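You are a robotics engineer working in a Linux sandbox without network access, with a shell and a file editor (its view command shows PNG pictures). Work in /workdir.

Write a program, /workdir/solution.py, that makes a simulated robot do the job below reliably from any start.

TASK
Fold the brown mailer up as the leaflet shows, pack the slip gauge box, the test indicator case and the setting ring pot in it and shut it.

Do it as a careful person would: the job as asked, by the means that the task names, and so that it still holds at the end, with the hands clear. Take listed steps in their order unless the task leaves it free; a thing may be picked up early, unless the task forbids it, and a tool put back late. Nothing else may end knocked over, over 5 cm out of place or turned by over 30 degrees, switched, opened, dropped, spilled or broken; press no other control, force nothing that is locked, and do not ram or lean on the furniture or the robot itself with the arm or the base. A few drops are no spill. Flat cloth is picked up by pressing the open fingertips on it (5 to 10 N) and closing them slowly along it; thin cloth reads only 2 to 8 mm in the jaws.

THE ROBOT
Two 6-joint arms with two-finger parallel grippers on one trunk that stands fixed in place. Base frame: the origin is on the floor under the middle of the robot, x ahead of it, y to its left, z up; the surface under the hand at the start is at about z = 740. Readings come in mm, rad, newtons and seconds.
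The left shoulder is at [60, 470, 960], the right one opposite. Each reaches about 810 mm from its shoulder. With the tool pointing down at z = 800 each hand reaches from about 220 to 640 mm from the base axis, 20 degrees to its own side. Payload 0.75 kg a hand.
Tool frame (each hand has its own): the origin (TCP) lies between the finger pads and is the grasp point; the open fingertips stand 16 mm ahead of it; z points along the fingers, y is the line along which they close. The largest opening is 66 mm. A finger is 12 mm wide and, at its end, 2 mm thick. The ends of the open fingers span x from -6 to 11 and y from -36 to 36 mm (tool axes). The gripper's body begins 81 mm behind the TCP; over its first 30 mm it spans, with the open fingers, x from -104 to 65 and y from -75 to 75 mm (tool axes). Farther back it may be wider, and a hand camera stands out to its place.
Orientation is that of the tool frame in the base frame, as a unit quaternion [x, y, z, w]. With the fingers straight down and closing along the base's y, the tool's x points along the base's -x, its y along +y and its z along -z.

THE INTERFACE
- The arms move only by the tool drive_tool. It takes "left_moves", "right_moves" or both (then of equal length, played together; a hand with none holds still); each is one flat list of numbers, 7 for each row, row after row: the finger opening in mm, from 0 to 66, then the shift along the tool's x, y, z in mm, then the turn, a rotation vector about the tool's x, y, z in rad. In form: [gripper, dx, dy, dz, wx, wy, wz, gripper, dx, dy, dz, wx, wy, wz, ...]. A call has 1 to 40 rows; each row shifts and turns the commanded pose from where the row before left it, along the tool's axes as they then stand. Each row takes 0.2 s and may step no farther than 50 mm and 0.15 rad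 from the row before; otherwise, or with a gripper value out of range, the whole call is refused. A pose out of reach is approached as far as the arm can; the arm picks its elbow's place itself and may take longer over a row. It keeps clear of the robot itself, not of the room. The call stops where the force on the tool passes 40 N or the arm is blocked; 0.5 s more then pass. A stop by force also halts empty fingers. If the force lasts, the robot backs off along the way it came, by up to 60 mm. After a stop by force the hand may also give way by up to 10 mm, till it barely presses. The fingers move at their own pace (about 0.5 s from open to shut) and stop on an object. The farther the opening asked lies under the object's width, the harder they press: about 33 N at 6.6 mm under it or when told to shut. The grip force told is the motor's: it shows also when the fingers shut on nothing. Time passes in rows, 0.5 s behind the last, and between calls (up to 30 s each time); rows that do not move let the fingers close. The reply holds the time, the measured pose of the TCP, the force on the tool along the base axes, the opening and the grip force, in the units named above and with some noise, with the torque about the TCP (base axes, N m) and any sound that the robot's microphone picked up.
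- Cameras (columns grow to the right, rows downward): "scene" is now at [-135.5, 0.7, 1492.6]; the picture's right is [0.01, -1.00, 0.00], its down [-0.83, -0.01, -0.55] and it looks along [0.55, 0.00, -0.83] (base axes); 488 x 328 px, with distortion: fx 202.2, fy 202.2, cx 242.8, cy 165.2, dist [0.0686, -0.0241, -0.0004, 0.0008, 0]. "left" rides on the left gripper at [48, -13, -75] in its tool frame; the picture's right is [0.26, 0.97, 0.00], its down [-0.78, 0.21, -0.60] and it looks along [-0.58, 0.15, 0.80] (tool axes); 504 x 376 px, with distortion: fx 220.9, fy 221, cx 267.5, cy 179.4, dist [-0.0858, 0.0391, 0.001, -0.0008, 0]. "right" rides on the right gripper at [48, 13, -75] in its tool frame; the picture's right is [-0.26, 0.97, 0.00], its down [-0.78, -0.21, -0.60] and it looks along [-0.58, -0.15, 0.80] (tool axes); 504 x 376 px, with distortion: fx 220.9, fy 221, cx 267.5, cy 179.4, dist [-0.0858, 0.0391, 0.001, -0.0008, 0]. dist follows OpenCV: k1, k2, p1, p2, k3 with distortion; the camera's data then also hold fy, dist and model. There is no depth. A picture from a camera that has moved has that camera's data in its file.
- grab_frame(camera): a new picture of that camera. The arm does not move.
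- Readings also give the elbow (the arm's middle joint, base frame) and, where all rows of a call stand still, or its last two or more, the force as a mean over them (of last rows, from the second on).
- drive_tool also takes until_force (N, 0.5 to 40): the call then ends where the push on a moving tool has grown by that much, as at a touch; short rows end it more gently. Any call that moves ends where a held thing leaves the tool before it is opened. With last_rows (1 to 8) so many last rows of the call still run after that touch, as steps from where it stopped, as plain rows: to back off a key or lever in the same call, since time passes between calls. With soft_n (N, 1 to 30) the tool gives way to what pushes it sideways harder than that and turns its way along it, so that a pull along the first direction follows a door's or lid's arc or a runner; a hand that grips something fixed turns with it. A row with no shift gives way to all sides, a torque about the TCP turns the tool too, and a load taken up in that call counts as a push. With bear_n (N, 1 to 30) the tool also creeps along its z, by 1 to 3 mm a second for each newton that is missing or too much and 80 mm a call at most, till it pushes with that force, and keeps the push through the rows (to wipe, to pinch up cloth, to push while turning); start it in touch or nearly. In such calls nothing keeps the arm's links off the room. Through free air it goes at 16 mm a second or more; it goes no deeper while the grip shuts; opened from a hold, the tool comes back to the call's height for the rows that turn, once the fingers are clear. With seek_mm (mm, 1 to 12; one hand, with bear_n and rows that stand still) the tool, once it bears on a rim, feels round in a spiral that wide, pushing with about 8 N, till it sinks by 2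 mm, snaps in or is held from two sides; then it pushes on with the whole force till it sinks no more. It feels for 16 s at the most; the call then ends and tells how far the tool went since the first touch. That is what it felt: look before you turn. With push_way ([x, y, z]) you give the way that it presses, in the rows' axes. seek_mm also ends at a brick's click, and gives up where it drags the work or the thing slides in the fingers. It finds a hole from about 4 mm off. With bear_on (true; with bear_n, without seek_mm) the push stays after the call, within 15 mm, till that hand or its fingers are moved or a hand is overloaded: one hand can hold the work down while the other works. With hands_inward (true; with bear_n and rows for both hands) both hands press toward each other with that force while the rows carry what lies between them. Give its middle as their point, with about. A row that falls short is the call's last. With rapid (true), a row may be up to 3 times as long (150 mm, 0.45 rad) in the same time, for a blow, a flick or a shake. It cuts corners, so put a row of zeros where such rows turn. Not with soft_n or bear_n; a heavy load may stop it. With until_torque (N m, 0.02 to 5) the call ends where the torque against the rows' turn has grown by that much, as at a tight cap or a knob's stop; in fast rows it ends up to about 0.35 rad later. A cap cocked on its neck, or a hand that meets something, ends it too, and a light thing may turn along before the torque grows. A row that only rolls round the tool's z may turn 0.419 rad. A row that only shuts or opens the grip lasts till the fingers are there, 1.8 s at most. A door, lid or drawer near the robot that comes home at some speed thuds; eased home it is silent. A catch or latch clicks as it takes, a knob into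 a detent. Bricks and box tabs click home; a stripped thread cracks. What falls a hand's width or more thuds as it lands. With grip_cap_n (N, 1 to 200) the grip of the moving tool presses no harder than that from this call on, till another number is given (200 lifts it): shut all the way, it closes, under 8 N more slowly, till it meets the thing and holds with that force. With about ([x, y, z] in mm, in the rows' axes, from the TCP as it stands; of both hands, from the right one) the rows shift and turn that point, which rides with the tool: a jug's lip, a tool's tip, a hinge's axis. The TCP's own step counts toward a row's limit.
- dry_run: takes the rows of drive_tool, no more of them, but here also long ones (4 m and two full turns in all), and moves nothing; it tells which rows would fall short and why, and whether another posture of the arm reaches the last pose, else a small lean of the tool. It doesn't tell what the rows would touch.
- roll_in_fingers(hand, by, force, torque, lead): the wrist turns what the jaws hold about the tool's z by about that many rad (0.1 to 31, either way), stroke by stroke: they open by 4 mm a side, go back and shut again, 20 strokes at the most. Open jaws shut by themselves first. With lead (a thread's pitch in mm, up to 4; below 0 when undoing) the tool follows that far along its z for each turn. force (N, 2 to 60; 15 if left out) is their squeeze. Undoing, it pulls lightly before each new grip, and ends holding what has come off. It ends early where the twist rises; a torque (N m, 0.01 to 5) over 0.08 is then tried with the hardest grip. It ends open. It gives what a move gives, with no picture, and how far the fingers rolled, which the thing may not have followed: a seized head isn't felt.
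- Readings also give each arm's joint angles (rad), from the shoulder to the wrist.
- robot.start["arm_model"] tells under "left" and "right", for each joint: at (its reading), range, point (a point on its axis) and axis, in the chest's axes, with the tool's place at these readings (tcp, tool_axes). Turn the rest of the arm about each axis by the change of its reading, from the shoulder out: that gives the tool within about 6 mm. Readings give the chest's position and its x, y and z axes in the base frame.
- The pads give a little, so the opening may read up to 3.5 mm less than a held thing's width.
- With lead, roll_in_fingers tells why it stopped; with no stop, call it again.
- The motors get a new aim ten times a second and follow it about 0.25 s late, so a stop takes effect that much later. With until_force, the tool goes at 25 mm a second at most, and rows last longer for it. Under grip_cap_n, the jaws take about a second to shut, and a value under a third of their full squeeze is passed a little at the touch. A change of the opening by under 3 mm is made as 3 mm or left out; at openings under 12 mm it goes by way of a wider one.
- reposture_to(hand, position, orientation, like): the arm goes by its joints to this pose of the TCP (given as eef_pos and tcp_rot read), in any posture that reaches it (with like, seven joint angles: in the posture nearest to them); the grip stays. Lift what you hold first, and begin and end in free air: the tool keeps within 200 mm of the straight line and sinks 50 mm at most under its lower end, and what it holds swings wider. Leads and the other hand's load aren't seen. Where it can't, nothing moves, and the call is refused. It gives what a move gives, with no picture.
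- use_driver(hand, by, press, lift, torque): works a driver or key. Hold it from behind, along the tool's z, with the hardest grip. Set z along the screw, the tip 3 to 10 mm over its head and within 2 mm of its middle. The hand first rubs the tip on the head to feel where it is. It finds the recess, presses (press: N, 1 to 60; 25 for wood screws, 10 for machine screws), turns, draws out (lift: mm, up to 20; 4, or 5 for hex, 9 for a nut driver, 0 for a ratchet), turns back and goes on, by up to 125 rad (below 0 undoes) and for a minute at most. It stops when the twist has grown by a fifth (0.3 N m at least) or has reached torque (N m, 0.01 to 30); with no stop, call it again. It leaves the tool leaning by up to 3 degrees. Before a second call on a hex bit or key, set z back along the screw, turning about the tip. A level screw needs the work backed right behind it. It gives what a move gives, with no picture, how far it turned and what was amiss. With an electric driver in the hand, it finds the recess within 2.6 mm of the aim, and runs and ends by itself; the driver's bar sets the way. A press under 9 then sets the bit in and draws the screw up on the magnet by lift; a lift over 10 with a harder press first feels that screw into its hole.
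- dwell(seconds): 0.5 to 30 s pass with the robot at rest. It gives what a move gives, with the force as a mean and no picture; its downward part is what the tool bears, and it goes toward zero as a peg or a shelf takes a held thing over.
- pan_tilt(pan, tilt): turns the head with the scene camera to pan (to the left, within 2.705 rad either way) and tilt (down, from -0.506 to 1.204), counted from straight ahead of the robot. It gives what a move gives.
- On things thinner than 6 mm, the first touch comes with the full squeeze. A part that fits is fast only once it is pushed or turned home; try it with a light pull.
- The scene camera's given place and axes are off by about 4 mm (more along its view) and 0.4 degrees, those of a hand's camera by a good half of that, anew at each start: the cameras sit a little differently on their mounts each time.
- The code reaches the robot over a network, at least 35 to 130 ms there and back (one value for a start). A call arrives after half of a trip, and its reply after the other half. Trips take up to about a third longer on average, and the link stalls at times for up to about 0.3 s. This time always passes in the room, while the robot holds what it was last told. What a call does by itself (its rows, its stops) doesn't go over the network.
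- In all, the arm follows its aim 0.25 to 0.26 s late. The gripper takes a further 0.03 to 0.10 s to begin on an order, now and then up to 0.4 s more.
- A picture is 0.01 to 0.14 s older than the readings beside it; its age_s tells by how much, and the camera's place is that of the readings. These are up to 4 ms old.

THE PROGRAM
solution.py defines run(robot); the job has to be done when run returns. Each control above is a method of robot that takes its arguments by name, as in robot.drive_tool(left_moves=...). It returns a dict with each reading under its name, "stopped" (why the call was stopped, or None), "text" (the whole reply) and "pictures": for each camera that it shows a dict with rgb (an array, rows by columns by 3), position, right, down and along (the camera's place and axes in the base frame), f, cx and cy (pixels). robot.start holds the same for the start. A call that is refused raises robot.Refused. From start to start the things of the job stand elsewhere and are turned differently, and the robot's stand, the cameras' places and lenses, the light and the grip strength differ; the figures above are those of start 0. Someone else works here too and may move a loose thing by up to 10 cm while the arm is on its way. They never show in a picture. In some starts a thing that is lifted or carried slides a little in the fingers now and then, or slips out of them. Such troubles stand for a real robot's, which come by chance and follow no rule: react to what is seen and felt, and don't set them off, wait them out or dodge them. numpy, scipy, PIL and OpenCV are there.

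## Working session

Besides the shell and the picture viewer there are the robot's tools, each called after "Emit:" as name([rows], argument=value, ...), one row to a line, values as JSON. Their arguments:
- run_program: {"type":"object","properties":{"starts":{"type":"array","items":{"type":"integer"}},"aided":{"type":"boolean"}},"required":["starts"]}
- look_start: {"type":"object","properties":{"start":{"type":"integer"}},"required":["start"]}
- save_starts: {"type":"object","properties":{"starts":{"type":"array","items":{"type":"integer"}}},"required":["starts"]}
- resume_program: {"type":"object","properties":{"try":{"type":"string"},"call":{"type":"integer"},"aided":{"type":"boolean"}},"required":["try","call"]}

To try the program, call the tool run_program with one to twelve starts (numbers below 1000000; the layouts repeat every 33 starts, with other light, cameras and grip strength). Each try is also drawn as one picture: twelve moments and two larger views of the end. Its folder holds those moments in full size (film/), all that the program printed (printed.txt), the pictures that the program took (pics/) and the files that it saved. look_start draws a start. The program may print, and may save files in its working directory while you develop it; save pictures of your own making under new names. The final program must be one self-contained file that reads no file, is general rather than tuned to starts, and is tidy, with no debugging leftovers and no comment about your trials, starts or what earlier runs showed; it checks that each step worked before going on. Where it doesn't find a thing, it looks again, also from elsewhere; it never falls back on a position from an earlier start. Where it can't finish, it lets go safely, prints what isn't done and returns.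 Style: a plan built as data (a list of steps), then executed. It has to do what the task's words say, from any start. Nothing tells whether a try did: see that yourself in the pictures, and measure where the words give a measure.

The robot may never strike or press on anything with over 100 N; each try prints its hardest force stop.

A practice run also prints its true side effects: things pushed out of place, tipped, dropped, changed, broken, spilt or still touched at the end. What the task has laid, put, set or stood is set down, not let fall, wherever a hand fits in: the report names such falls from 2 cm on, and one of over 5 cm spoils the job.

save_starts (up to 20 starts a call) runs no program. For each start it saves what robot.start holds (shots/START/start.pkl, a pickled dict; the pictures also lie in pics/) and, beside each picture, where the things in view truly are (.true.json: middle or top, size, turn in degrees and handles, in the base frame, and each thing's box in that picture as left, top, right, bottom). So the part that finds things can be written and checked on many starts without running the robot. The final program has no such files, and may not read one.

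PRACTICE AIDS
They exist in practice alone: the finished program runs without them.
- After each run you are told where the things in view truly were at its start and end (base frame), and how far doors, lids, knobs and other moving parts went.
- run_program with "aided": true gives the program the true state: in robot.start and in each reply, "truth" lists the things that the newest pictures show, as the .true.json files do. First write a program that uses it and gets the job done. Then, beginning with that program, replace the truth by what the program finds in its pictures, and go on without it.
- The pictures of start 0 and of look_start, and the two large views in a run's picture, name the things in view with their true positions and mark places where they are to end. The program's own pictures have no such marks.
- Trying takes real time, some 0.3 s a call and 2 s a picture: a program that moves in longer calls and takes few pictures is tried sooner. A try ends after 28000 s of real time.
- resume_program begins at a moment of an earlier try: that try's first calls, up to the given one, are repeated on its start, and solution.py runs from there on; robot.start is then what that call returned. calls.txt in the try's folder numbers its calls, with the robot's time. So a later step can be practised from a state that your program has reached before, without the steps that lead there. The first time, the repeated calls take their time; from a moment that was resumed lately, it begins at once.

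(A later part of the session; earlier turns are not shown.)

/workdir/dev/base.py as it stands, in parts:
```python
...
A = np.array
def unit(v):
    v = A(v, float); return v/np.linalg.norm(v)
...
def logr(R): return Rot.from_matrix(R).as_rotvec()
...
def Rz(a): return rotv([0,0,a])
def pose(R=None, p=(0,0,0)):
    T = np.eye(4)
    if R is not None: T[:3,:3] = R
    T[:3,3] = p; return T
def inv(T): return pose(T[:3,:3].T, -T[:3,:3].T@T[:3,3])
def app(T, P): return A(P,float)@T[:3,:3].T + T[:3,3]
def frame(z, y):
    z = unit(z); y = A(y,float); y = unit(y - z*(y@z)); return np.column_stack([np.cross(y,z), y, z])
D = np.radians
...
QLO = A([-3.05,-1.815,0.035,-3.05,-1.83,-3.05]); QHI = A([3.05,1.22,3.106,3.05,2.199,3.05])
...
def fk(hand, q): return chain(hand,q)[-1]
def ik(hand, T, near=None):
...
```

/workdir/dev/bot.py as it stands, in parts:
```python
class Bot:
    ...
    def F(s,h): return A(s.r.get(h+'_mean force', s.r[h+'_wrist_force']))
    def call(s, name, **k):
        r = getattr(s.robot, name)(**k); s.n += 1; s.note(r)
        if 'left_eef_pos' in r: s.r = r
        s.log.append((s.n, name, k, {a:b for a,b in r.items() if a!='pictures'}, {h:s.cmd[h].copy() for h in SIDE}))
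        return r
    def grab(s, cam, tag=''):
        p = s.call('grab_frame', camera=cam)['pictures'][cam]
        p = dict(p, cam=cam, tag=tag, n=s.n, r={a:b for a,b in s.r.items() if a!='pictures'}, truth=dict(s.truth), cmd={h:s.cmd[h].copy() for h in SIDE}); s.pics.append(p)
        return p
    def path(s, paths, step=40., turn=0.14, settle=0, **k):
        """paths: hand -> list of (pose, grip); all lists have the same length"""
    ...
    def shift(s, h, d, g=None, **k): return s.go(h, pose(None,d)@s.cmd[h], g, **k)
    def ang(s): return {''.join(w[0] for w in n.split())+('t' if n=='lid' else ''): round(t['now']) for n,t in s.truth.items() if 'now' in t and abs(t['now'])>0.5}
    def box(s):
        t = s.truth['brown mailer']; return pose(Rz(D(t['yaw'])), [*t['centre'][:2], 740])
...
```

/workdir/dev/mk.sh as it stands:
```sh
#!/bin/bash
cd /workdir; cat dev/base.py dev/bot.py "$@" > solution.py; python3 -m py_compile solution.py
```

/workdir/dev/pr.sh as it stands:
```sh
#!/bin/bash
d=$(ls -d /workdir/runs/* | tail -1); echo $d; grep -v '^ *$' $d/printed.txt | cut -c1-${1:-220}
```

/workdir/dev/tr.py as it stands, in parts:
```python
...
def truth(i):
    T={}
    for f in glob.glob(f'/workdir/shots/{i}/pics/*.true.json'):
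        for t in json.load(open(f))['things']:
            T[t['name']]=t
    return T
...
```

View /tmp/m.png

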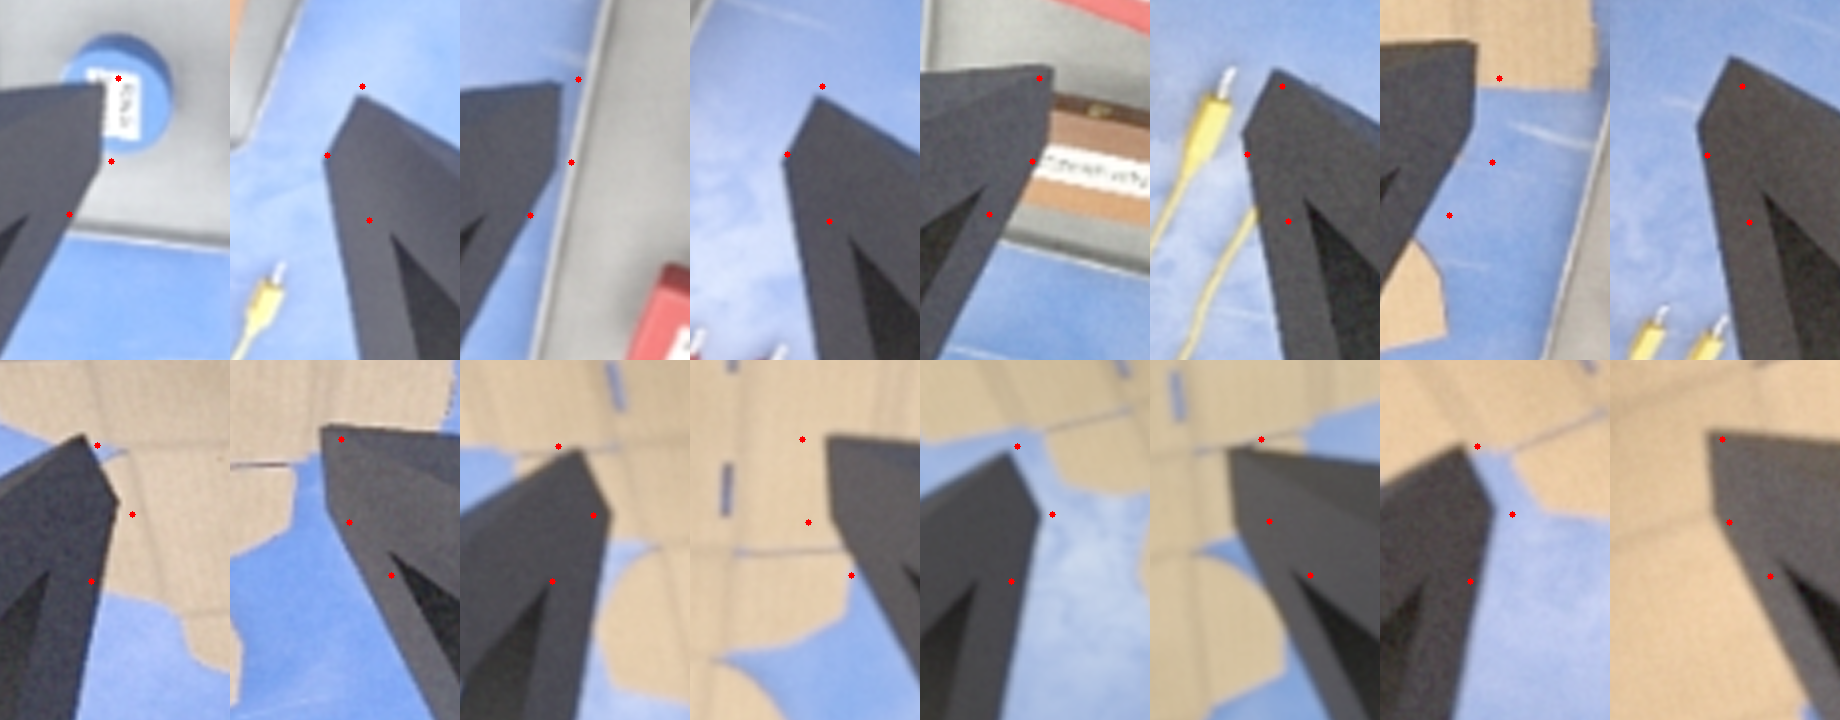

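```bash
cd /workdir
cat > dev/cal24.py <<'E'
OFF = {'left': D(A([0,0.75,-1.09,-0.64,1.55,0.09])), 'right': D(A([0.52,0.12,-0.02,-1.1,-0.35,-2.35]))}
B0 = pose(Rz(D(-87.3)),[348,-95.7,740])
TIP = A([3,0,16.])
def true_of(h,T,near): return fk(h, ik(h,T,near)+OFF[h])
def read_of(h,T,near):
    q = ik(h,T,near)
    if q is None: raise RuntimeError('unreachable %s %s'%(h,T[:3,3]))
    if (q<QLO).any() or (q>QHI).any(): print('LIMIT',h,np.round(q,2))
    return fk(h, q-OFF[h])
def tool(p, z, x, tip=TIP):
    """tool pose in the mailer frame with `tip` at p, z along z, x roughly along x"""
    z = unit(z); R = frame(z, np.cross(z,x)); return pose(R, A(p,float)-R@tip)
def dirv(az, el): return A([np.cos(D(az))*np.cos(D(el)), np.sin(D(az))*np.cos(D(el)), -np.sin(D(el))])
def mv(b, L=None, R=None, gl=None, gr=None, B=None, **k):
    B = B0 if B is None else B; paths = {}
    for h,Ts,g in (('left',L,gl),('right',R,gr)):
        if Ts is None: continue
        if not isinstance(Ts,list): Ts = [Ts]
        paths[h] = [(read_of(h,B@T,b.q(h)), g) for T in Ts]
    return b.path(paths, **k)
def st(b, tag, h, tip=TIP):
    T = inv(B0)@true_of(h,b.T(h),b.q(h)); C = inv(B0)@true_of(h,b.cmd[h],b.q(h)); t = b.truth.get('brown mailer')
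    Bn = inv(B0)@b.box()
    snd = [l for l in b.r['text'].split('\n') if 'sound' in l or 'hear' in l or 'click' in l]
    print(f"{b.n:3d} {tag:8s} {h[0]} tip{app(T,tip)} lag{app(T,tip)-app(C,tip)} F{B0[:3,:3].T@b.F(h)} g{b.r[h+'_grip_width']} box{Bn[:2,3]} {np.degrees(logr(Bn[:3,:3])[2]):.0f} t{t['tilt']}", ' '.join(f'{k}={v}' for k,v in b.ang().items()), snd or '')
E
cat > dev/e3.py <<'E'
def main(b):
    Lz = dirv(0,65); Lx = [0,-1,0]
    Rz_ = dirv(180,48); Rx_ = [0,-1,0]
    low = A([3,10,16.]); 
    if (tool([0,0,0],Rz_,Rx_)[:3,:3]@[0,1,0])[2] > 0: low[1] = -10
    mv(b, tool([-30,0,120],Lz,Lx), tool([230,0,120],Rz_,Rx_,low), 0, 20)
    mv(b, tool([-30,0,15],Lz,Lx), tool([230,0,15],Rz_,Rx_,low), 0, 20, settle=3); st(b,'pre','left'); st(b,'pre','right',low)
    b.grab('right'); 
    for z in (8,4,0,-4,-8,-12,-16):
        mv(b, tool([-30,0,z],Lz,Lx), tool([230,0,max(z,-4)],Rz_,Rx_,low), settle=3); st(b,f'z{z}','left'); st(b,f'z{z}','right',low)
        if z in (4,-4,-16): b.grab('left')
    b.grab('right')
    for x in (220,212,206,200,194):
        mv(b, None, tool([x,0,-2],Rz_,Rx_,low), settle=3); st(b,f'x{x}','right',low)
    b.grab('right')
    for z in (4,10,16,24,32):
        mv(b, None, tool([194-z/4,0,z],Rz_,Rx_,low), settle=3); st(b,f'z{z}','right',low)
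    b.grab('right'); b.grab('scene')
E
dev/mk.sh dev/cal24.py dev/e3.py
```

```text
(no output)
```

Emit:
run_program(starts=[24], aided=true)

```text
start 24: the program ran to its end; ended at 30 s after 27 calls; force stops 0; side effects: parcel is still touched; picture: runs/008_start24/film.png
truly, at the start (base frame, mm): brown mailer middle [348.0, -96.0, 741.0], turned -87.0 degrees; slip gauge box middle [553.0, 241.0, 754.0], turned -89.0 degrees; brown mailer inside top [352.0, -96.0, 743.0], turned -87.0 degrees; test indicator case middle [473.0, 246.0, 754.0], turned -98.0 degrees; setting ring pot middle [395.0, 250.0, 754.0], turned -93.0 degrees; outgoing tray middle [473.0, 246.0, 747.0], turned -93.0 degrees; red banana plug middle [552.0, 345.0, 746.0], turned -90.0 degrees; red banana plug middle [552.0, 385.0, 746.0], turned -90.0 degrees; yellow banana plug middle [552.0, 430.0, 746.0], turned -90.0 degrees; brown mailer front wall middle [265.0, -99.0, 741.0], turned to 0.0 degrees (shut 90.0, open 0.0); brown mailer left front ear middle [261.0, 20.0, 741.0], turned to -0.0 degrees (shut 90.0, open 0.0); brown mailer left outer wall middle [342.0, 29.0, 741.0], turned to -0.0 degrees (shut 90.0, open 0.0); brown mailer left inner wall middle [340.0, 88.0, 741.0], turned to 0.0 degrees (shut 90.0, open 0.0); brown mailer left wall top middle [341.0, 59.0, 741.0], turned to 0.0 degrees (shut 90.0, open 0.0); brown mailer right front ear middle [272.0, -219.0, 741.0], turned to -0.0 degrees (shut 90.0, open 0.0); brown mailer back wall middle [431.0, -92.0, 741.0], turned to -0.0 degrees (shut 90.0, open 0.0)
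truly, at the end (base frame, mm): brown mailer middle [354.0, -96.0, 741.0], turned -87.0 degrees; slip gauge box middle [553.0, 241.0, 754.0], turned -89.0 degrees; brown mailer inside top [358.0, -96.0, 743.0], turned -87.0 degrees; test indicator case middle [473.0, 246.0, 754.0], turned -98.0 degrees; setting ring pot middle [395.0, 250.0, 754.0], turned -93.0 degrees; brown mailer right inner wall middle [365.0, -280.0, 742.0], turned to 0.7 degrees (shut 90.0, open 0.0); brown mailer right wall top middle [363.0, -251.0, 742.0], turned to 0.4 degrees (shut 90.0, open 0.0); brown mailer right outer wall middle [361.0, -221.0, 742.0], turned to 0.0 degrees (shut 90.0, open 0.0); brown mailer back wall middle [437.0, -91.0, 741.0], turned to 0.0 degrees (shut 90.0, open 0.0); brown mailer left outer wall middle [346.0, 28.0, 742.0], turned to 0.2 degrees (shut 90.0, open 0.0); brown mailer front wall middle [271.0, -101.0, 742.0], turned to 0.0 degrees (shut 90.0, open 0.0); brown mailer right front ear middle [279.0, -221.0, 742.0], turned to 0.0 degrees (shut 90.0, open 0.0); brown mailer left back ear middle [428.0, 28.0, 742.0], turned to 0.0 degrees (shut 90.0, open 0.0); brown mailer right back ear middle [442.0, -211.0, 742.0], turned to 0.0 degrees (shut 90.0, open 0.0); brown mailer left wall top middle [345.0, 58.0, 742.0], turned to -0.0 degrees (shut 90.0, open 0.0); brown mailer left front ear middle [265.0, 18.0, 742.0], turned to 0.0 degrees (shut 90.0, open 0.0)
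truly, parts that move: brown mailer front wall turns from 90 (shut) to 0 (open) degrees: 0 at the start, 0 to 0 on the way, 0 at the end; brown mailer left front ear turns from 90 (shut) to 0 (open) degrees: -0 at the start, -0 to -0 on the way, 0 at the end; brown mailer left outer wall turns from 90 (shut) to 0 (open) degrees: -0 at the start, -0 to 0.2 on the way, 0.2 at the end; brown mailer left inner wall turns from 90 (shut) to 0 (open) degrees: 0 at the start, 0 to 0 on the way, 0 at the end; brown mailer left wall top turns from 90 (shut) to 0 (open) degrees: 0 at the start, 0 to 0 on the way, -0 at the end; brown mailer right front ear turns from 90 (shut) to 0 (open) degrees: -0 at the start, -0 to -0 on the way, 0 at the end; brown mailer back wall turns from 90 (shut) to 0 (open) degrees: -0 at the start, -0 to -0 on the way, 0 at the end; brown mailer right inner wall turns from 90 (shut) to 0 (open) degrees: 0 at the start, 0 to 0.7 on the way, 0.7 at the end
```

```bash
cd /workdir; dev/pr.sh; dev/mont.py - 4 0.9
```

```text
/workdir/runs/008_start24
  2 pre      l tip[-29.6   3.3  17.9] lag[0.4 3.3 2.9] F[0.2 0.  1.4] g0.0 box[ 0.3 -0. ] 0 t0  
  2 pre      r tip[225.3  -1.1  18.3] lag[-4.7 -1.1  3.3] F[ 0.2 -1.2  1.1] g19.9 box[ 0.3 -0. ] 0 t0  
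  4 z8       l tip[-30.    2.9  10.1] lag[0.  2.9 2.1] F[-0.5 -0.2  1.6] g0.0 box[ 0.3 -0. ] 0 t0  
  4 z8       r tip[225.2  -0.   10.7] lag[-4.8 -0.   2.7] F[ 0.5 -0.8  1.5] g19.9 box[ 0.3 -0. ] 0 t0  
  5 z4       l tip[-30.2   2.7   6.2] lag[-0.2  2.7  2.2] F[-1.  -0.6  1.3] g0.0 box[ 0.3 -0. ] 0 t0  
  5 z4       r tip[225.3  -0.9   6.7] lag[-4.7 -0.9  2.7] F[ 0.4 -1.5  1.8] g19.9 box[ 0.3 -0. ] 0 t0  
  7 z0       l tip[-30.2   3.    2.3] lag[-0.2  3.   2.3] F[-0.5 -0.1  1.6] g0.0 box[ 0.3 -0. ] 0 t0  
  7 z0       r tip[225.3  -1.    2.7] lag[-4.7 -1.   2.7] F[-0.  -1.6  1.6] g19.9 box[ 0.3 -0. ] 0 t0  
  8 z-4      l tip[-29.7   3.4   2. ] lag[0.3 3.4 6. ] F[-3.5 -1.9  6. ] g0.0 box[ 0.3 -0. ] 0 t0  
  8 z-4      r tip[225.4  -1.2   0.9] lag[-4.6 -1.2  4.9] F[ 3.1 -4.7 10.5] g18.7 box[ 0.3 -0. ] 0 t0  
 10 z-8      l tip[-27.7   4.4   1.9] lag[2.3 4.4 9.9] F[-5.9 -3.2 10.3] g0.0 box[2.3 0.9] 0 t0  
 10 z-8      r tip[225.4  -1.1   0.9] lag[-4.6 -1.1  4.9] F[ 4.  -6.6 11.9] g18.7 box[2.3 0.9] 0 t0  
 11 z-12     l tip[-26.6   5.1   1.9] lag[ 3.4  5.1 13.9] F[-7.3 -3.8 13.8] g0.0 box[3.4 1.8] 0 t0  
 11 z-12     r tip[225.5  -1.    0.8] lag[-4.5 -1.   4.8] F[ 4.  -7.1 11.3] g18.7 box[3.4 1.8] 0 t0  
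 12 z-16     l tip[-24.7   5.9   1.6] lag[ 5.3  5.9 17.6] F[-8.1 -4.3 17.1] g0.0 box[5.4 2.7] 0 t0  
 12 z-16     r tip[225.5  -1.    0.8] lag[-4.5 -1.   4.8] F[ 3.9 -6.6 11.6] g18.7 box[5.4 2.7] 0 t0  
 15 x220     r tip[225.3  -0.8   0.8] lag[ 5.3 -0.8  2.8] F[11.9 -9.  15.2] g19.1 box[5.4 2.7] 0 t0  
 16 x212     r tip[215.3   2.    0.9] lag[3.3 2.  2.9] F[ 7.2 -3.2  7.9] g19.9 box[5.4 2.7] 0 t0  
 17 x206     r tip[214.4   3.6   1. ] lag[8.4 3.6 3. ] F[10.6 -4.9 11.1] g19.9 box[5.4 2.7] 0 t0  
 18 x200     r tip[214.1   4.3   0.9] lag[14.1  4.3  2.9] F[17.2 -8.3 17.6] g19.9 box[5.5 3.7] 0 t0  
 19 x194     r tip[212.1   6.6   1. ] lag[18.1  6.6  3. ] F[18.9 -7.4 17.3] g20.3 box[3.5 4.8] 0 t0  
 21 z4       r tip[211.6   6.5   1.5] lag[18.6  6.5 -2.5] F[17.5 -4.2  7.2] g21.4 box[3.5 4.8] 0 t0  
 22 z10      r tip[209.4   6.9   4.3] lag[17.9  6.9 -5.7] F[14.3  0.9 -2.9] g22.2 box[1.5 4.9] 0 t0 row=1 
 23 z16      r tip[185.5  -3.4  12.1] lag[-4.5 -3.4 -3.9] F[ 1.7  1.1 -2.5] g19.9 box[0.6 6. ] 0 t0 riw=1 
 24 z24      r tip[185.1  -0.8  20.6] lag[-2.9 -0.8 -3.4] F[-0.3  1.8 -2.8] g19.9 box[0.6 6. ] 0 t0 riw=1 
 25 z32      r tip[183.7  -0.2  29.4] lag[-2.3 -0.2 -2.6] F[-0.1  1.9 -2.9] g19.9 box[0.6 6. ] 0 t0 riw=1 
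```

View /tmp/m.png

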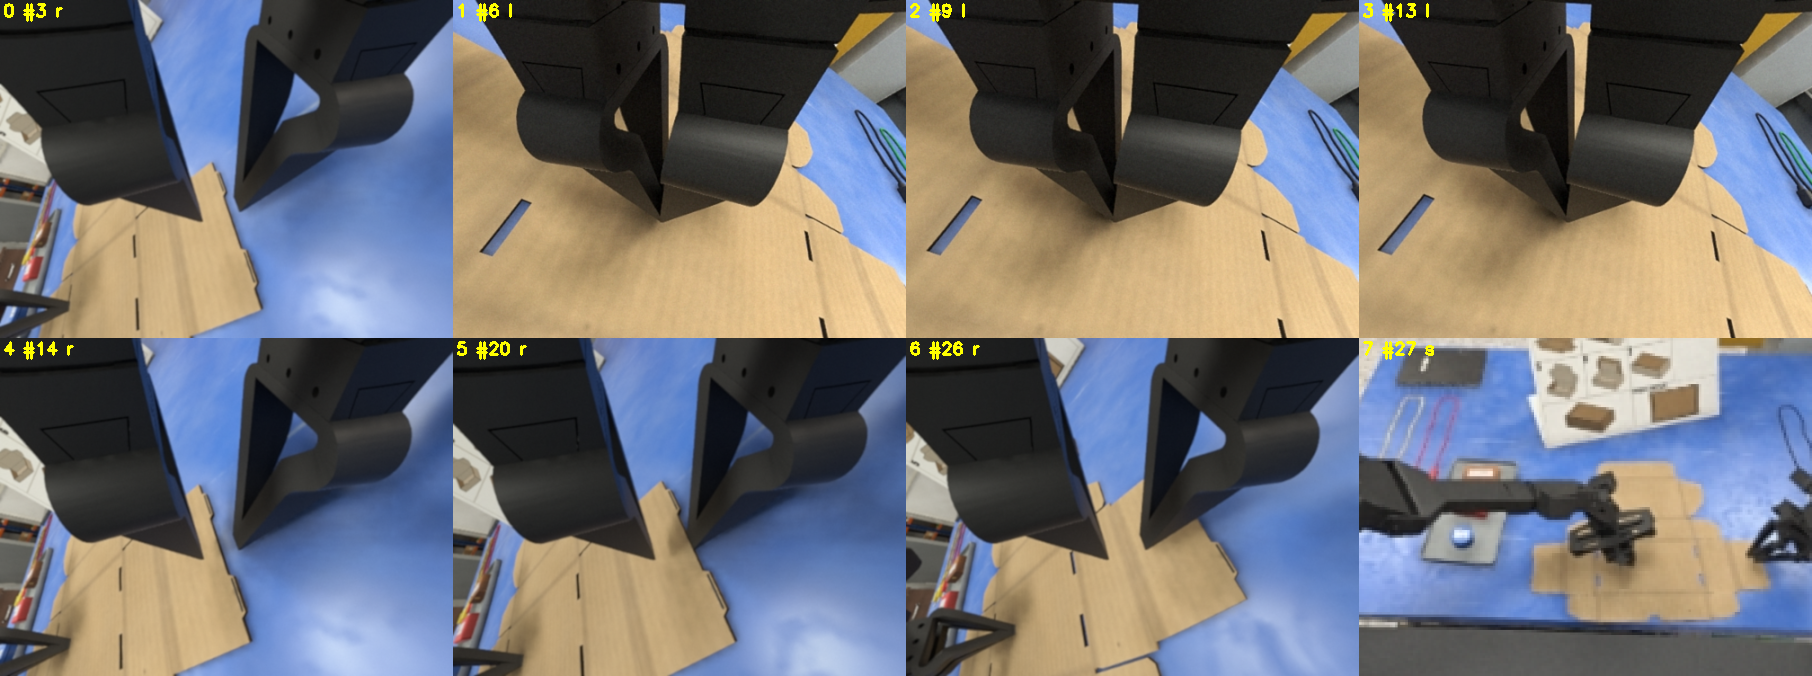

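```bash
cd /workdir; sed -i "s/round(t\['now'\]) for n,t in s.truth.items() if 'now' in t and abs(t\['now'\])>0.5/(round(t['now']) if abs(t['now'])>5 else t['now']) for n,t in s.truth.items() if 'now' in t and abs(t['now'])>0.25/" dev/bot.py
cat >> dev/cal24.py <<'E'
def lowtip(z,x,g):
    return A([3, -g/2 if (tool([0,0,0],z,x)[:3,:3]@[0,1,0])[2] > 0 else g/2, 16.])
def boxnow(b):
    B = b.box(); d = inv(B0)@B
    return pose(Rz(D(b.truth['brown mailer']['yaw'])-0.005), B[:3,3])
E
cat > dev/e3.py <<'E'
def main(b):
    Lz = dirv(0,65); Lx = [0,-1,0]
    mv(b, tool([-30,0,120],Lz,Lx), tool([230,0,120],dirv(180,75),[0,-1,0]), 0, 20)
    mv(b, [tool([-30,0,15],Lz,Lx),tool([-30,0,-10],Lz,Lx)], None, 0, settle=3); st(b,'pre','left')
    for el,g,push in ((78,40,9),(60,40,9),(29,66,9)):
        z = dirv(180,el); x = [0,-1,0]; low = lowtip(z,x,g); print('el',el)
        R = lambda px,pz: tool([px,0,pz],z,x,low)
        mv(b, None, [R(235,40),R(235,8)], None, g, settle=2); b.grab('right'); B = boxnow(b)
        mv(b, None, R(222,-2.5), B=B, settle=2); st(b,'down','right',low)
        mv(b, None, R(208.5-push-3,-2.5), B=B, step=4, settle=2); st(b,'push','right',low)
        for h in (1,3,5,7,9,12,16,22,30):
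            mv(b, None, R(208.5-push-3-h*h/100,h), B=B, step=1.5, settle=1); st(b,f'z{h}','right',low)
        b.grab('right')
        mv(b, None, R(235,40), B=B); st(b,f'off','right',low)
E
dev/mk.sh dev/cal24.py dev/e3.py
```

```text
(no output)
```

Emit:
run_program(starts=[24], aided=true)

```text
start 24: the program ran to its end; ended at 68 s after 47 calls; force stops 1, the hardest at 44 N; side effects: parcel is still touched; picture: runs/009_start24/film.png
truly, at the start (base frame, mm): brown mailer middle [348.0, -96.0, 741.0], turned -87.0 degrees; slip gauge box middle [553.0, 241.0, 754.0], turned -89.0 degrees; brown mailer inside top [352.0, -96.0, 743.0], turned -87.0 degrees; test indicator case middle [473.0, 246.0, 754.0], turned -98.0 degrees; setting ring pot middle [395.0, 250.0, 754.0], turned -93.0 degrees; outgoing tray middle [473.0, 246.0, 747.0], turned -93.0 degrees; red banana plug middle [552.0, 345.0, 746.0], turned -90.0 degrees; red banana plug middle [552.0, 385.0, 746.0], turned -90.0 degrees; yellow banana plug middle [552.0, 430.0, 746.0], turned -90.0 degrees; brown mailer front wall middle [265.0, -99.0, 741.0], turned to 0.0 degrees (shut 90.0, open 0.0); brown mailer left front ear middle [261.0, 20.0, 741.0], turned to -0.0 degrees (shut 90.0, open 0.0); brown mailer left outer wall middle [342.0, 29.0, 741.0], turned to -0.0 degrees (shut 90.0, open 0.0); brown mailer left inner wall middle [340.0, 88.0, 741.0], turned to 0.0 degrees (shut 90.0, open 0.0); brown mailer left wall top middle [341.0, 59.0, 741.0], turned to 0.0 degrees (shut 90.0, open 0.0); brown mailer right front ear middle [272.0, -219.0, 741.0], turned to -0.0 degrees (shut 90.0, open 0.0); brown mailer back wall middle [431.0, -92.0, 741.0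], turned to -0.0 degrees (shut 90.0, open 0.0)
truly, at the end (base frame, mm): brown mailer middle [351.0, -74.0, 742.0], turned -90.0 degrees; slip gauge box middle [553.0, 241.0, 754.0], turned -89.0 degrees; brown mailer inside top [355.0, -74.0, 743.0], turned -90.0 degrees; test indicator case middle [473.0, 246.0, 754.0], turned -98.0 degrees; setting ring pot middle [395.0, 250.0, 754.0], turned -93.0 degrees; brown mailer back wall middle [434.0, -73.0, 742.0], turned to -0.0 degrees (shut 90.0, open 0.0); brown mailer front wall middle [268.0, -74.0, 742.0], turned to 0.0 degrees (shut 90.0, open 0.0); brown mailer right inner wall middle [352.0, -258.0, 742.0], turned to 0.0 degrees (shut 90.0, open 0.0); brown mailer left outer wall middle [351.0, 51.0, 742.0], turned to -0.0 degrees (shut 90.0, open 0.0); brown mailer right wall top middle [352.0, -229.0, 742.0], turned to -0.1 degrees (shut 90.0, open 0.0); brown mailer left back ear middle [432.0, 46.0, 742.0], turned to 0.0 degrees (shut 90.0, open 0.0); brown mailer right outer wall middle [352.0, -199.0, 742.0], turned to 0.0 degrees (shut 90.0, open 0.0); brown mailer left front ear middle [269.0, 46.0, 742.0], turned to 0.0 degrees (shut 90.0, open 0.0); brown mailer left wall top middle [351.0, 81.0, 742.0], turned to 0.0 degrees (shut 90.0, open 0.0); brown mailer right back ear middle [433.0, -193.0, 742.0], turned to 0.0 degrees (shut 90.0, open 0.0); brown mailer right front ear middle [270.0, -194.0, 742.0], turned to 0.0 degrees (shut 90.0, open 0.0)
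truly, parts that move: brown mailer front wall turns from 90 (shut) to 0 (open) degrees: 0 at the start, 0 to 0 on the way, 0 at the end; brown mailer left front ear turns from 90 (shut) to 0 (open) degrees: -0 at the start, -0 to -0 on the way, 0 at the end; brown mailer left outer wall turns from 90 (shut) to 0 (open) degrees: -0 at the start, -0 to -0 on the way, -0 at the end; brown mailer left inner wall turns from 90 (shut) to 0 (open) degrees: 0 at the start, 0 to 0 on the way, -0 at the end; brown mailer left wall top turns from 90 (shut) to 0 (open) degrees: 0 at the start, 0 to 0 on the way, 0 at the end; brown mailer right front ear turns from 90 (shut) to 0 (open) degrees: -0 at the start, -0 to -0 on the way, 0 at the end; brown mailer back wall turns from 90 (shut) to 0 (open) degrees: -0 at the start, -0 to -0 on the way, -0 at the end; brown mailer right inner wall turns from 90 (shut) to 0 (open) degrees: 0 at the start, 0 to 12.6 on the way, 0 at the end
```

```bash
cd /workdir; dev/pr.sh; dev/mont.py - 3 0.9
```

```text
/workdir/runs/009_start24
  2 pre      l tip[-27.3   4.1   1.9] lag[ 2.7  4.1 11.9] F[-6.3 -3.3 11.4] g0.0 box[3.4 1.8] 0 t0  
el 78
  5 down     r tip[223.7  -0.9   0.2] lag[-1.7 -2.8  2.7] F[ 1.2 -2.2  1.8] g39.8 box[3.4 1.8] 0 t0  
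  6 push     r tip[220.9   0.3   0.5] lag[21.  -1.6  3. ] F[ 19.5 -15.1  24.4] g42.9 box[4.4 1.8] 0 t0  
  7 z1       r tip[211.1   2.6   0.6] lag[11.2  0.7 -0.4] F[ 9.8 -4.4  3.6] g41.7 box[3.4 1.8] 0 t0  
  8 z3       r tip[211.    2.7   0.7] lag[11.2  0.8 -2.3] F[ 9.  -3.2  0.5] g41.7 box[3.4 1.8] 0 t0  
  9 z5       r tip[211.1   2.6   1.1] lag[11.4  0.7 -3.9] F[ 8.3 -0.2 -2.2] g41.3 box[3.4 1.8] 0 t0 row=0.3 
 10 z7       r tip[211.3   2.7   1. ] lag[11.9  0.8 -6. ] F[ 8.5  1.  -1.6] g41.3 box[3.4 1.8] 0 t0 row=0.4 
 11 z9       r tip[211.1   2.5   2.1] lag[12.1  0.6 -6.9] F[ 7.   1.7 -3.1] g41.3 box[3.4 1.8] 0 t0 row=0.9 
 12 z12      r tip[211.1   2.5   4.9] lag[12.6  0.6 -7.1] F[ 7.6  0.5 -2.9] g41.7 box[3.4 1.8] 0 t0 row=2.2 
 13 z16      r tip[210.9   2.6   8.6] lag[13.6  0.7 -7.4] F[ 7.9  1.5 -2.4] g41.7 box[3.4 1.8] 0 t0 riw=1.7 rwt=2.0 row=2.4 
 14 z22      r tip[210.1   2.4  14.3] lag[15.   0.5 -7.7] F[ 9.7  0.8 -1.8] g41.7 box[3.4 2.8] 0 t0 riw=4.9 rwt=5 row=2.4 
 15 z30      r tip[206.6   2.5  23.4] lag[15.7  0.6 -6.6] F[ 9.3 -1.7 -0.3] g41.7 box[3.4 2.8] 0 t0 riw=13 rwt=12 
 17 off      r tip[234.5   1.5  35.6] lag[-3.8 -0.4 -4.4] F[-1.3  2.2 -2.9] g39.8 box[3.4 2.8] 0 t0  
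el 60
 20 down     r tip[222.1   0.    0.7] lag[-3.3 -2.9  3.2] F[ 3.7 -5.9  8.1] g39.8 box[3.4 2.8] 0 t0  
  stopped: stopped in row 7 (right hand): the force on the tool passed its limit at 44 N (the readings are from after the stop); the commanded pose is now the measured one
 21 push     r tip[221.4   0.4   0.8] lag[0. 0. 0.] F[ 1.6 -2.5  6.5] g39.4 box[3.4 2.8] 0 t0  
 22 z1       r tip[200.3   1.7   3. ] lag[ 0.4 -1.2  2. ] F[ 0.7 -1.7  1.3] g39.8 box[-8.5  3.4] -2 t0  
 23 z3       r tip[200.7   1.6   2.8] lag[ 0.8 -1.3 -0.2] F[-0.3 -0.5  1.3] g39.8 box[-8.5  3.4] -2 t0  
 24 z5       r tip[200.7   1.1   2.8] lag[ 1.1 -1.8 -2.2] F[-0.  -0.7 -0.6] g39.8 box[-8.5  3.4] -2 t0  
 25 z7       r tip[200.8   0.3   2.6] lag[ 1.3 -2.5 -4.4] F[-0.1 -0.2 -1.8] g39.8 box[-8.5  3.4] -2 t0  
 26 z9       r tip[200.8  -0.    3.6] lag[ 1.6 -2.9 -5.4] F[ 0.   0.9 -3.2] g39.8 box[-8.5  3.4] -2 t0  
 27 z12      r tip[200.    0.1   7.3] lag[ 1.5 -2.8 -4.7] F[-0.2 -0.2 -3.4] g39.8 box[-8.5  3.4] -2 t0  
 28 z16      r tip[198.8   0.2  10.4] lag[ 1.4 -2.7 -5.6] F[ 0.5  1.  -2.3] g39.8 box[-8.5  3.4] -2 t0  
 29 z22      r tip[196.9   0.1  16.8] lag[ 1.8 -2.8 -5.2] F[-0.4  1.3 -2.9] g39.8 box[-8.5  3.4] -2 t0  
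 30 z30      r tip[192.7  -0.8  24.8] lag[ 1.8 -3.7 -5.2] F[ 0.2  0.5 -2.3] g39.8 box[-8.5  3.4] -2 t0  
 32 off      r tip[237.1   3.   36.3] lag[-1.4  0.1 -3.7] F[-0.2  2.7 -2.2] g39.8 box[-8.5  3.4] -2 t0  
el 29
 35 down     r tip[213.9  -0.7   1.9] lag[0.6 3.6 4.4] F[ 1.9 -0.3  3.6] g65.5 box[-8.5  3.4] -2 t0  
 36 push     r tip[187.1  -1.    1.7] lag[-0.7  2.4  4.2] F[ 0.7 -0.2  4.2] g65.1 box[-21.5   4. ] -3 t0  
 37 z1       r tip[187.1  -1.2   1.6] lag[-0.7  2.2  0.6] F[0.3 1.9 1.8] g65.1 box[-21.5   4. ] -3 t0  
 38 z3       r tip[187.   -1.4   1.7] lag[-0.7  2.  -1.3] F[-0.4  3.3  0.2] g65.5 box[-21.5   4. ] -3 t0  
 39 z5       r tip[187.1  -2.2   2.2] lag[-0.5  1.2 -2.8] F[-1.1  2.5 -3.3] g65.9 box[-21.5   4. ] -3 t0  
 40 z7       r tip[187.1  -2.6   3.6] lag[-0.3  0.8 -3.4] F[ 0.5  1.4 -2.9] g65.9 box[-21.5   4. ] -3 t0  
 41 z9       r tip[187.1  -2.    5.9] lag[ 0.1  1.4 -3.1] F[ 0.4  0.6 -2.5] g65.9 box[-21.5   4. ] -3 t0  
 42 z12      r tip[186.1  -2.6   9.1] lag[-0.3  0.7 -2.9] F[ 0.4  2.3 -2.9] g65.9 box[-21.5   4. ] -3 t0  
 43 z16      r tip[185.1  -2.6  13.1] lag[-0.1  0.7 -2.9] F[-0.6  1.4 -4.4] g65.9 box[-21.5   4. ] -3 t0  
 44 z22      r tip[183.1  -2.9  19. ] lag[ 0.1  0.4 -3. ] F[ 1.1  2.6 -2.9] g65.9 box[-21.5   4. ] -3 t0  
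 45 z30      r tip[178.4  -3.6  27.2] lag[-0.5 -0.5 -2.8] F[-0.  2. -3.] g65.9 box[-21.5   4. ] -3 t0  
 47 off      r tip[224.7  -4.5  36.9] lag[-1.6  0.2 -3.1] F[ 0.7  1.  -2.5] g65.9 box[-21.5   4. ] -3 t0  
```

```bash
cd /workdir; cat > dev/e3.py <<'E'
def main(b):
    Lz = dirv(-20,62); Lx = [0,-1,0]
    z = dirv(90,78); x = [-1,0,0]; g = 45; low = lowtip(z,x,g)
    mv(b, tool([-60,25,120],Lz,Lx), tool([45,-130,120],z,x,low), 0, g)
    mv(b, [tool([-60,25,15],Lz,Lx),tool([-60,25,-12],Lz,Lx)], None, 0, settle=3); st(b,'pre','left')
    R = lambda r,th,zz=z,tip=low: tool([45,-56.5-r*np.cos(D(th)),1.5+r*np.sin(D(th))],zz,x,tip)
    for top in (45,92):
        mv(b, None, [R(70,30),R(62,8)], None, g, settle=2); b.grab('right'); B = boxnow(b)
        mv(b, None, R(58,-3), B=B, settle=2); st(b,'down','right',low)
        mv(b, None, R(45,-1), B=B, step=4, settle=2); st(b,'push','right',low)
        for a0 in range(0,min(top,70),15):
            mv(b, None, [R(45-(a>40)*3,a) for a in range(a0+3,a0+16,3)], B=B, settle=1); st(b,f'a{a0+15}','right',low)
        b.grab('right')
        if top>50:
            mv(b, None, [R(45,78),R(35,85),R(35,100)], B=B, step=3, settle=1); st(b,f'100','right',low)
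            b.grab('right')
            mv(b, None, [R(35,80),R(60,50)], B=B, step=3, settle=1); st(b,f'back','right',low)
            mv(b, None, R(110,55), B=B); st(b,f'off','right',low)
        else:
            mv(b, None, R(90,40), B=B); st(b,f'off','right',low)
        b.call('dwell',seconds=5); st(b,f'5s','right',low); b.grab('right')
E
dev/mk.sh dev/cal24.py dev/e3.py
```

```text
(no output)
```

Emit:
run_program(starts=[24], aided=true)

```text
start 24: the program ran to its end; ended at 50 s after 29 calls; force stops 0; side effects: parcel is still touched; picture: runs/010_start24/film.png
truly, at the start (base frame, mm): brown mailer middle [348.0, -96.0, 741.0], turned -87.0 degrees; slip gauge box middle [553.0, 241.0, 754.0], turned -89.0 degrees; brown mailer inside top [352.0, -96.0, 743.0], turned -87.0 degrees; test indicator case middle [473.0, 246.0, 754.0], turned -98.0 degrees; setting ring pot middle [395.0, 250.0, 754.0], turned -93.0 degrees; outgoing tray middle [473.0, 246.0, 747.0], turned -93.0 degrees; red banana plug middle [552.0, 345.0, 746.0], turned -90.0 degrees; red banana plug middle [552.0, 385.0, 746.0], turned -90.0 degrees; yellow banana plug middle [552.0, 430.0, 746.0], turned -90.0 degrees; brown mailer front wall middle [265.0, -99.0, 741.0], turned to 0.0 degrees (shut 90.0, open 0.0); brown mailer left front ear middle [261.0, 20.0, 741.0], turned to -0.0 degrees (shut 90.0, open 0.0); brown mailer left outer wall middle [342.0, 29.0, 741.0], turned to -0.0 degrees (shut 90.0, open 0.0); brown mailer left inner wall middle [340.0, 88.0, 741.0], turned to 0.0 degrees (shut 90.0, open 0.0); brown mailer left wall top middle [341.0, 59.0, 741.0], turned to 0.0 degrees (shut 90.0, open 0.0); brown mailer right front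 ear middle [272.0, -219.0, 741.0], turned to -0.0 degrees (shut 90.0, open 0.0); brown mailer back wall middle [431.0, -92.0, 741.0], turned to -0.0 degrees (shut 90.0, open 0.0)
truly, at the end (base frame, mm): brown mailer middle [351.0, -101.0, 741.0], turned -87.0 degrees; slip gauge box middle [553.0, 241.0, 754.0], turned -89.0 degrees; brown mailer inside top [355.0, -101.0, 743.0], turned -87.0 degrees; test indicator case middle [473.0, 246.0, 754.0], turned -98.0 degrees; setting ring pot middle [395.0, 250.0, 754.0], turned -93.0 degrees; brown mailer left outer wall middle [345.0, 24.0, 742.0], turned to 0.0 degrees (shut 90.0, open 0.0); brown mailer left back ear middle [427.0, 22.0, 742.0], turned to 0.0 degrees (shut 90.0, open 0.0); brown mailer back wall middle [434.0, -97.0, 741.0], turned to 0.0 degrees (shut 90.0, open 0.0); brown mailer left wall top middle [344.0, 54.0, 742.0], turned to -0.0 degrees (shut 90.0, open 0.0); brown mailer left inner wall middle [343.0, 83.0, 742.0], turned to -0.0 degrees (shut 90.0, open 0.0); brown mailer left front ear middle [264.0, 15.0, 742.0], turned to 0.0 degrees (shut 90.0, open 0.0); brown mailer front wall middle [268.0, -105.0, 742.0], turned to 0.0 degrees (shut 90.0, open 0.0); brown mailer left lid wing middle [512.0, 13.0, 742.0], turned to 0.0 degrees (shut 90.0, open 0.0); brown mailer right front ear middle [275.0, -224.0, 742.0], turned to 0.0 degrees (shut 90.0, open 0.0); brown mailer lid middle [515.0, -93.0, 741.0], turned to -0.0 degrees (shut 90.0, open 0.0); brown mailer right outer wall middle [357.0, -226.0, 742.0], turned to 0.0 degrees (shut 90.0, open 0.0)
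truly, parts that move: brown mailer front wall turns from 90 (shut) to 0 (open) degrees: 0 at the start, 0 to 0 on the way, 0 at the end; brown mailer left front ear turns from 90 (shut) to 0 (open) degrees: -0 at the start, -0 to -0 on the way, 0 at the end; brown mailer left outer wall turns from 90 (shut) to 0 (open) degrees: -0 at the start, -0 to -0 on the way, 0 at the end; brown mailer left inner wall turns from 90 (shut) to 0 (open) degrees: 0 at the start, 0 to 0 on the way, -0 at the end; brown mailer left wall top turns from 90 (shut) to 0 (open) degrees: 0 at the start, 0 to 0 on the way, -0 at the end; brown mailer right front ear turns from 90 (shut) to 0 (open) degrees: -0 at the start, -0 to -0 on the way, 0 at the end; brown mailer back wall turns from 90 (shut) to 0 (open) degrees: -0 at the start, -0 to -0 on the way, 0 at the end; brown mailer left back ear turns from 90 (shut) to 0 (open) degrees: 0 at the start, 0 to 0 on the way, 0 at the end
```

```bash
cd /workdir; dev/pr.sh; dev/mont.py - 4 0.8
```

```text
/workdir/runs/010_start24
  2 pre      l tip[-57.1  30.1   2.4] lag[ 2.9  5.1 14.4] F[-6.7 -3.9 13.3] g0.0 box[3.4 1.8] 0 t0  
  5 down     r tip[  42.  -114.6   18.8] lag[-6.4 -2.  20.4] F[0.4 0.7 1.7] g44.9 box[3.4 1.8] 0 t0  
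  6 push     r tip[  43.7 -104.5   19. ] lag[-4.7 -4.9 18.3] F[ 2.1 -1.   0.8] g44.9 box[4.4 1.8] 0 t0  
  7 a15      r tip[  48.2 -105.1   22.4] lag[-0.2 -7.   9.3] F[-0.3 -0.4 -2.6] g44.9 box[4.4 1.8] 0 t0  
  8 a30      r tip[  47.9 -100.1   33.5] lag[-0.5 -6.5  9.5] F[ 0.2  0.8 -2.8] g44.9 box[4.4 1.8] 0 t0  
  9 a45      r tip[ 47.4 -91.8  41.1] lag[-1.  -7.5  9.9] F[ 0.   0.1 -2.8] g44.9 box[4.4 1.8] 0 t0  
 11 off      r tip[  42.9 -125.6   71.6] lag[-5.6 -2.  12.2] F[-3.2  0.8 -3. ] g44.9 box[4.4 2.8] 0 t0  
 12 5s       r tip[  44.2 -126.7   71.9] lag[-4.3 -3.1 12.5] F[-2.4  1.4 -1.7] g44.9 box[4.4 2.8] 0 t0  
 16 down     r tip[  40.9 -115.1   19.8] lag[-8.5 -3.5 21.3] F[-0.5 -0.3  1.1] g44.9 box[4.4 2.8] 0 t0  
 17 push     r tip[  44.6 -103.7   19.3] lag[-4.9 -5.  18.6] F[ 2.2 -1.5  0.7] g44.9 box[5.4 2.7] 0 t0  
 18 a15      r tip[  48.4 -104.8   22.9] lag[-1.1 -7.7  9.8] F[ 0.8 -1.1 -2.8] g44.9 box[5.4 2.7] 0 t0  
 19 a30      r tip[ 48.3 -99.5  34.2] lag[-1.2 -6.8 10.2] F[-0.5  0.1 -2.6] g44.9 box[5.4 2.7] 0 t0  
 20 a45      r tip[ 47.7 -90.6  41.9] lag[-1.7 -7.3 10.7] F[ 0.9 -0.7 -1.8] g44.9 box[5.4 2.7] 0 t0  
 21 a60      r tip[ 48.2 -81.8  47.9] lag[-1.2 -7.1 10. ] F[ 0.4  0.4 -1.7] g44.9 box[5.4 2.7] 0 t0  
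 22 a75      r tip[ 49.  -72.5  52.4] lag[-0.4 -8.  10.3] F[ 0.2 -0.5 -2.6] g44.9 box[5.4 2.7] 0 t0  
 24 100      r tip[ 45.9 -53.7  54.9] lag[-3.5 -6.1 19. ] F[ 2.4 -1.7 -0.1] g44.9 box[5.4 2.7] 0 t0  
 26 back     r tip[ 46.  -96.9  60.9] lag[-3.5 -4.7 13.4] F[-3.3  2.7 -0.6] g44.9 box[5.4 2.7] 0 t0  
 27 off      r tip[  45.6 -119.3  105.4] lag[-3.9 -2.5 13.8] F[-3.8  1.2 -1.2] g44.9 box[5.4 2.7] 0 t0  
 28 5s       r tip[  47.  -120.4  105.6] lag[-2.5 -3.6 14. ] F[-2.4  1.5 -1.3] g44.9 box[5.4 2.7] 0 t0  
```

View /tmp/m.png

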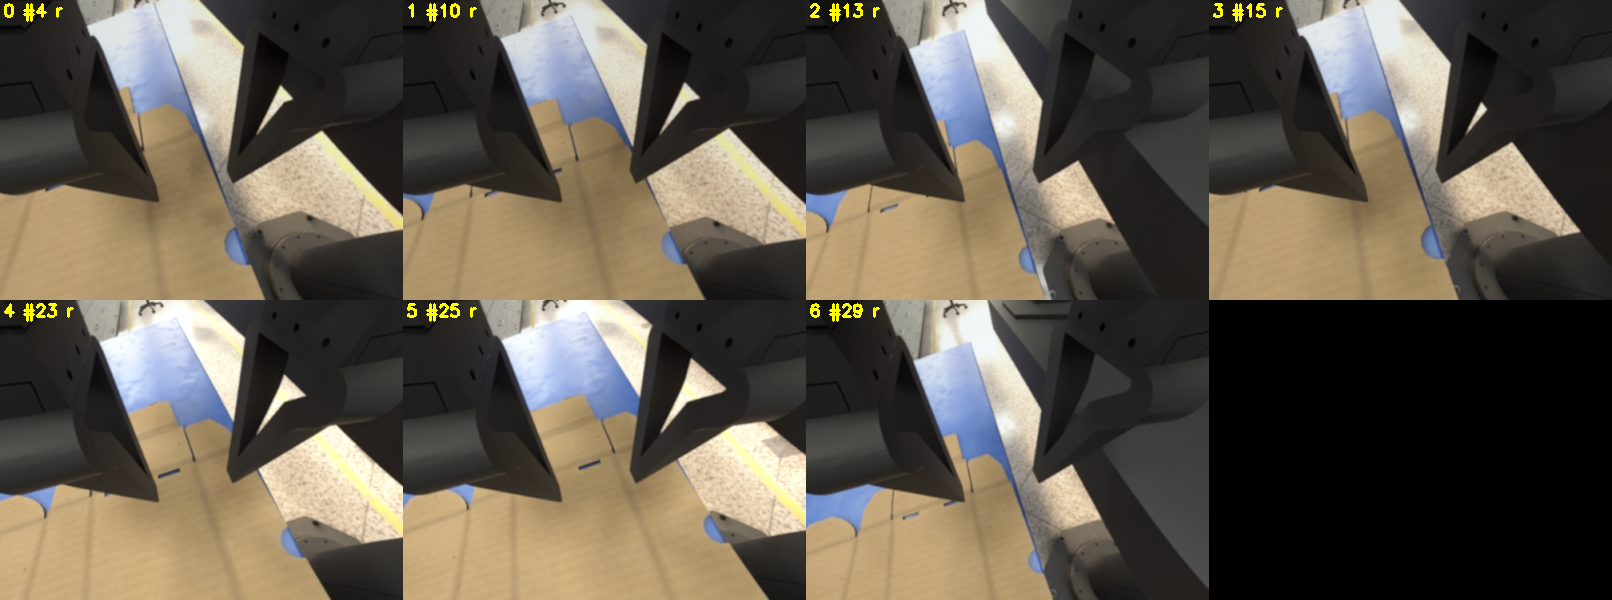

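```bash
cd /workdir; cat > dev/txt.py <<'E'
#!/usr/bin/env python3
import sys,pickle,glob
run=sorted(glob.glob('/workdir/runs/*'))[-1] if sys.argv[1]=='-' else glob.glob(f'/workdir/runs/{sys.argv[1]}*')[0]
std=('time_s','left_','right_','chest','head pan','right joints','left joints','taken')
for n,name,k,r,c in pickle.load(open(run+'/log.pkl','rb'))['log']:
    x=[l for l in r['text'].split('\n') if l and not l.startswith(std)]
    if x: print(n,name,[s[:int(sys.argv[2]) if len(sys.argv)>2 else 400] for s in x])
E
chmod +x dev/txt.py; dev/txt.py -; dev/txt.py 009; dev/txt.py 006
```

```text
3 drive_tool ["right hand out of reach, approached as far as the arm can: row 4 (row 4: the arm would meet the robot's body; short by 3.0 mm and 0.0 rad)"]
5 drive_tool ["right hand out of reach, approached as far as the arm can: row 1 (row 1: the arm would meet the robot's body; short by 13.0 mm and 0.0 rad)"]
21 drive_tool ['stops so far: 1, the hardest at 44 N', 'stopped in row 7 (right hand): the force on the tool passed its limit at 44 N (the readings are from after the stop); the commanded pose is now the measured one']
22 drive_tool ['stops so far: 1, the hardest at 44 N']
23 drive_tool ['stops so far: 1, the hardest at 44 N']
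24 drive_tool ['stops so far: 1, the hardest at 44 N']
25 drive_tool ['stops so far: 1, the hardest at 44 N']
26 drive_tool ['stops so far: 1, the hardest at 44 N']
27 drive_tool ['stops so far: 1, the hardest at 44 N']
28 drive_tool ['stops so far: 1, the hardest at 44 N']
29 drive_tool ['stops so far: 1, the hardest at 44 N']
30 drive_tool ['stops so far: 1, the hardest at 44 N']
32 drive_tool ['stops so far: 1, the hardest at 44 N']
33 drive_tool ['stops so far: 1, the hardest at 44 N']
35 drive_tool ['stops so far: 1, the hardest at 44 N']
36 drive_tool ['stops so far: 1, the hardest at 44 N']
37 drive_tool ['stops so far: 1, the hardest at 44 N']
38 drive_tool ['stops so far: 1, the hardest at 44 N']
39 drive_tool ['stops so far: 1, the hardest at 44 N']
40 drive_tool ['stops so far: 1, the hardest at 44 N']
41 drive_tool ['stops so far: 1, the hardest at 44 N']
42 drive_tool ['stops so far: 1, the hardest at 44 N']
43 drive_tool ['stops so far: 1, the hardest at 44 N']
44 drive_tool ['stops so far: 1, the hardest at 44 N']
45 drive_tool ['stops so far: 1, the hardest at 44 N']
47 drive_tool ['stops so far: 1, the hardest at 44 N']
1 drive_tool ['right hand out of reach, approached as far as the arm can: row 6 (row 6: joint 5 at its end (1 is at the shoulder); short by 25.0 mm and 0.122 rad)']
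4 drive_tool ['right hand out of reach, approached as far as the arm can: row 1 (row 1: joint 5 at its end (1 is at the shoulder); short by 23.0 mm and 0.0 rad)']
9 drive_tool ['left hand out of reach, approached as far as the arm can: row 3 (row 3: joint 6 at its end (1 is at the shoulder); short by 2.0 mm and 0.14 rad)']
```

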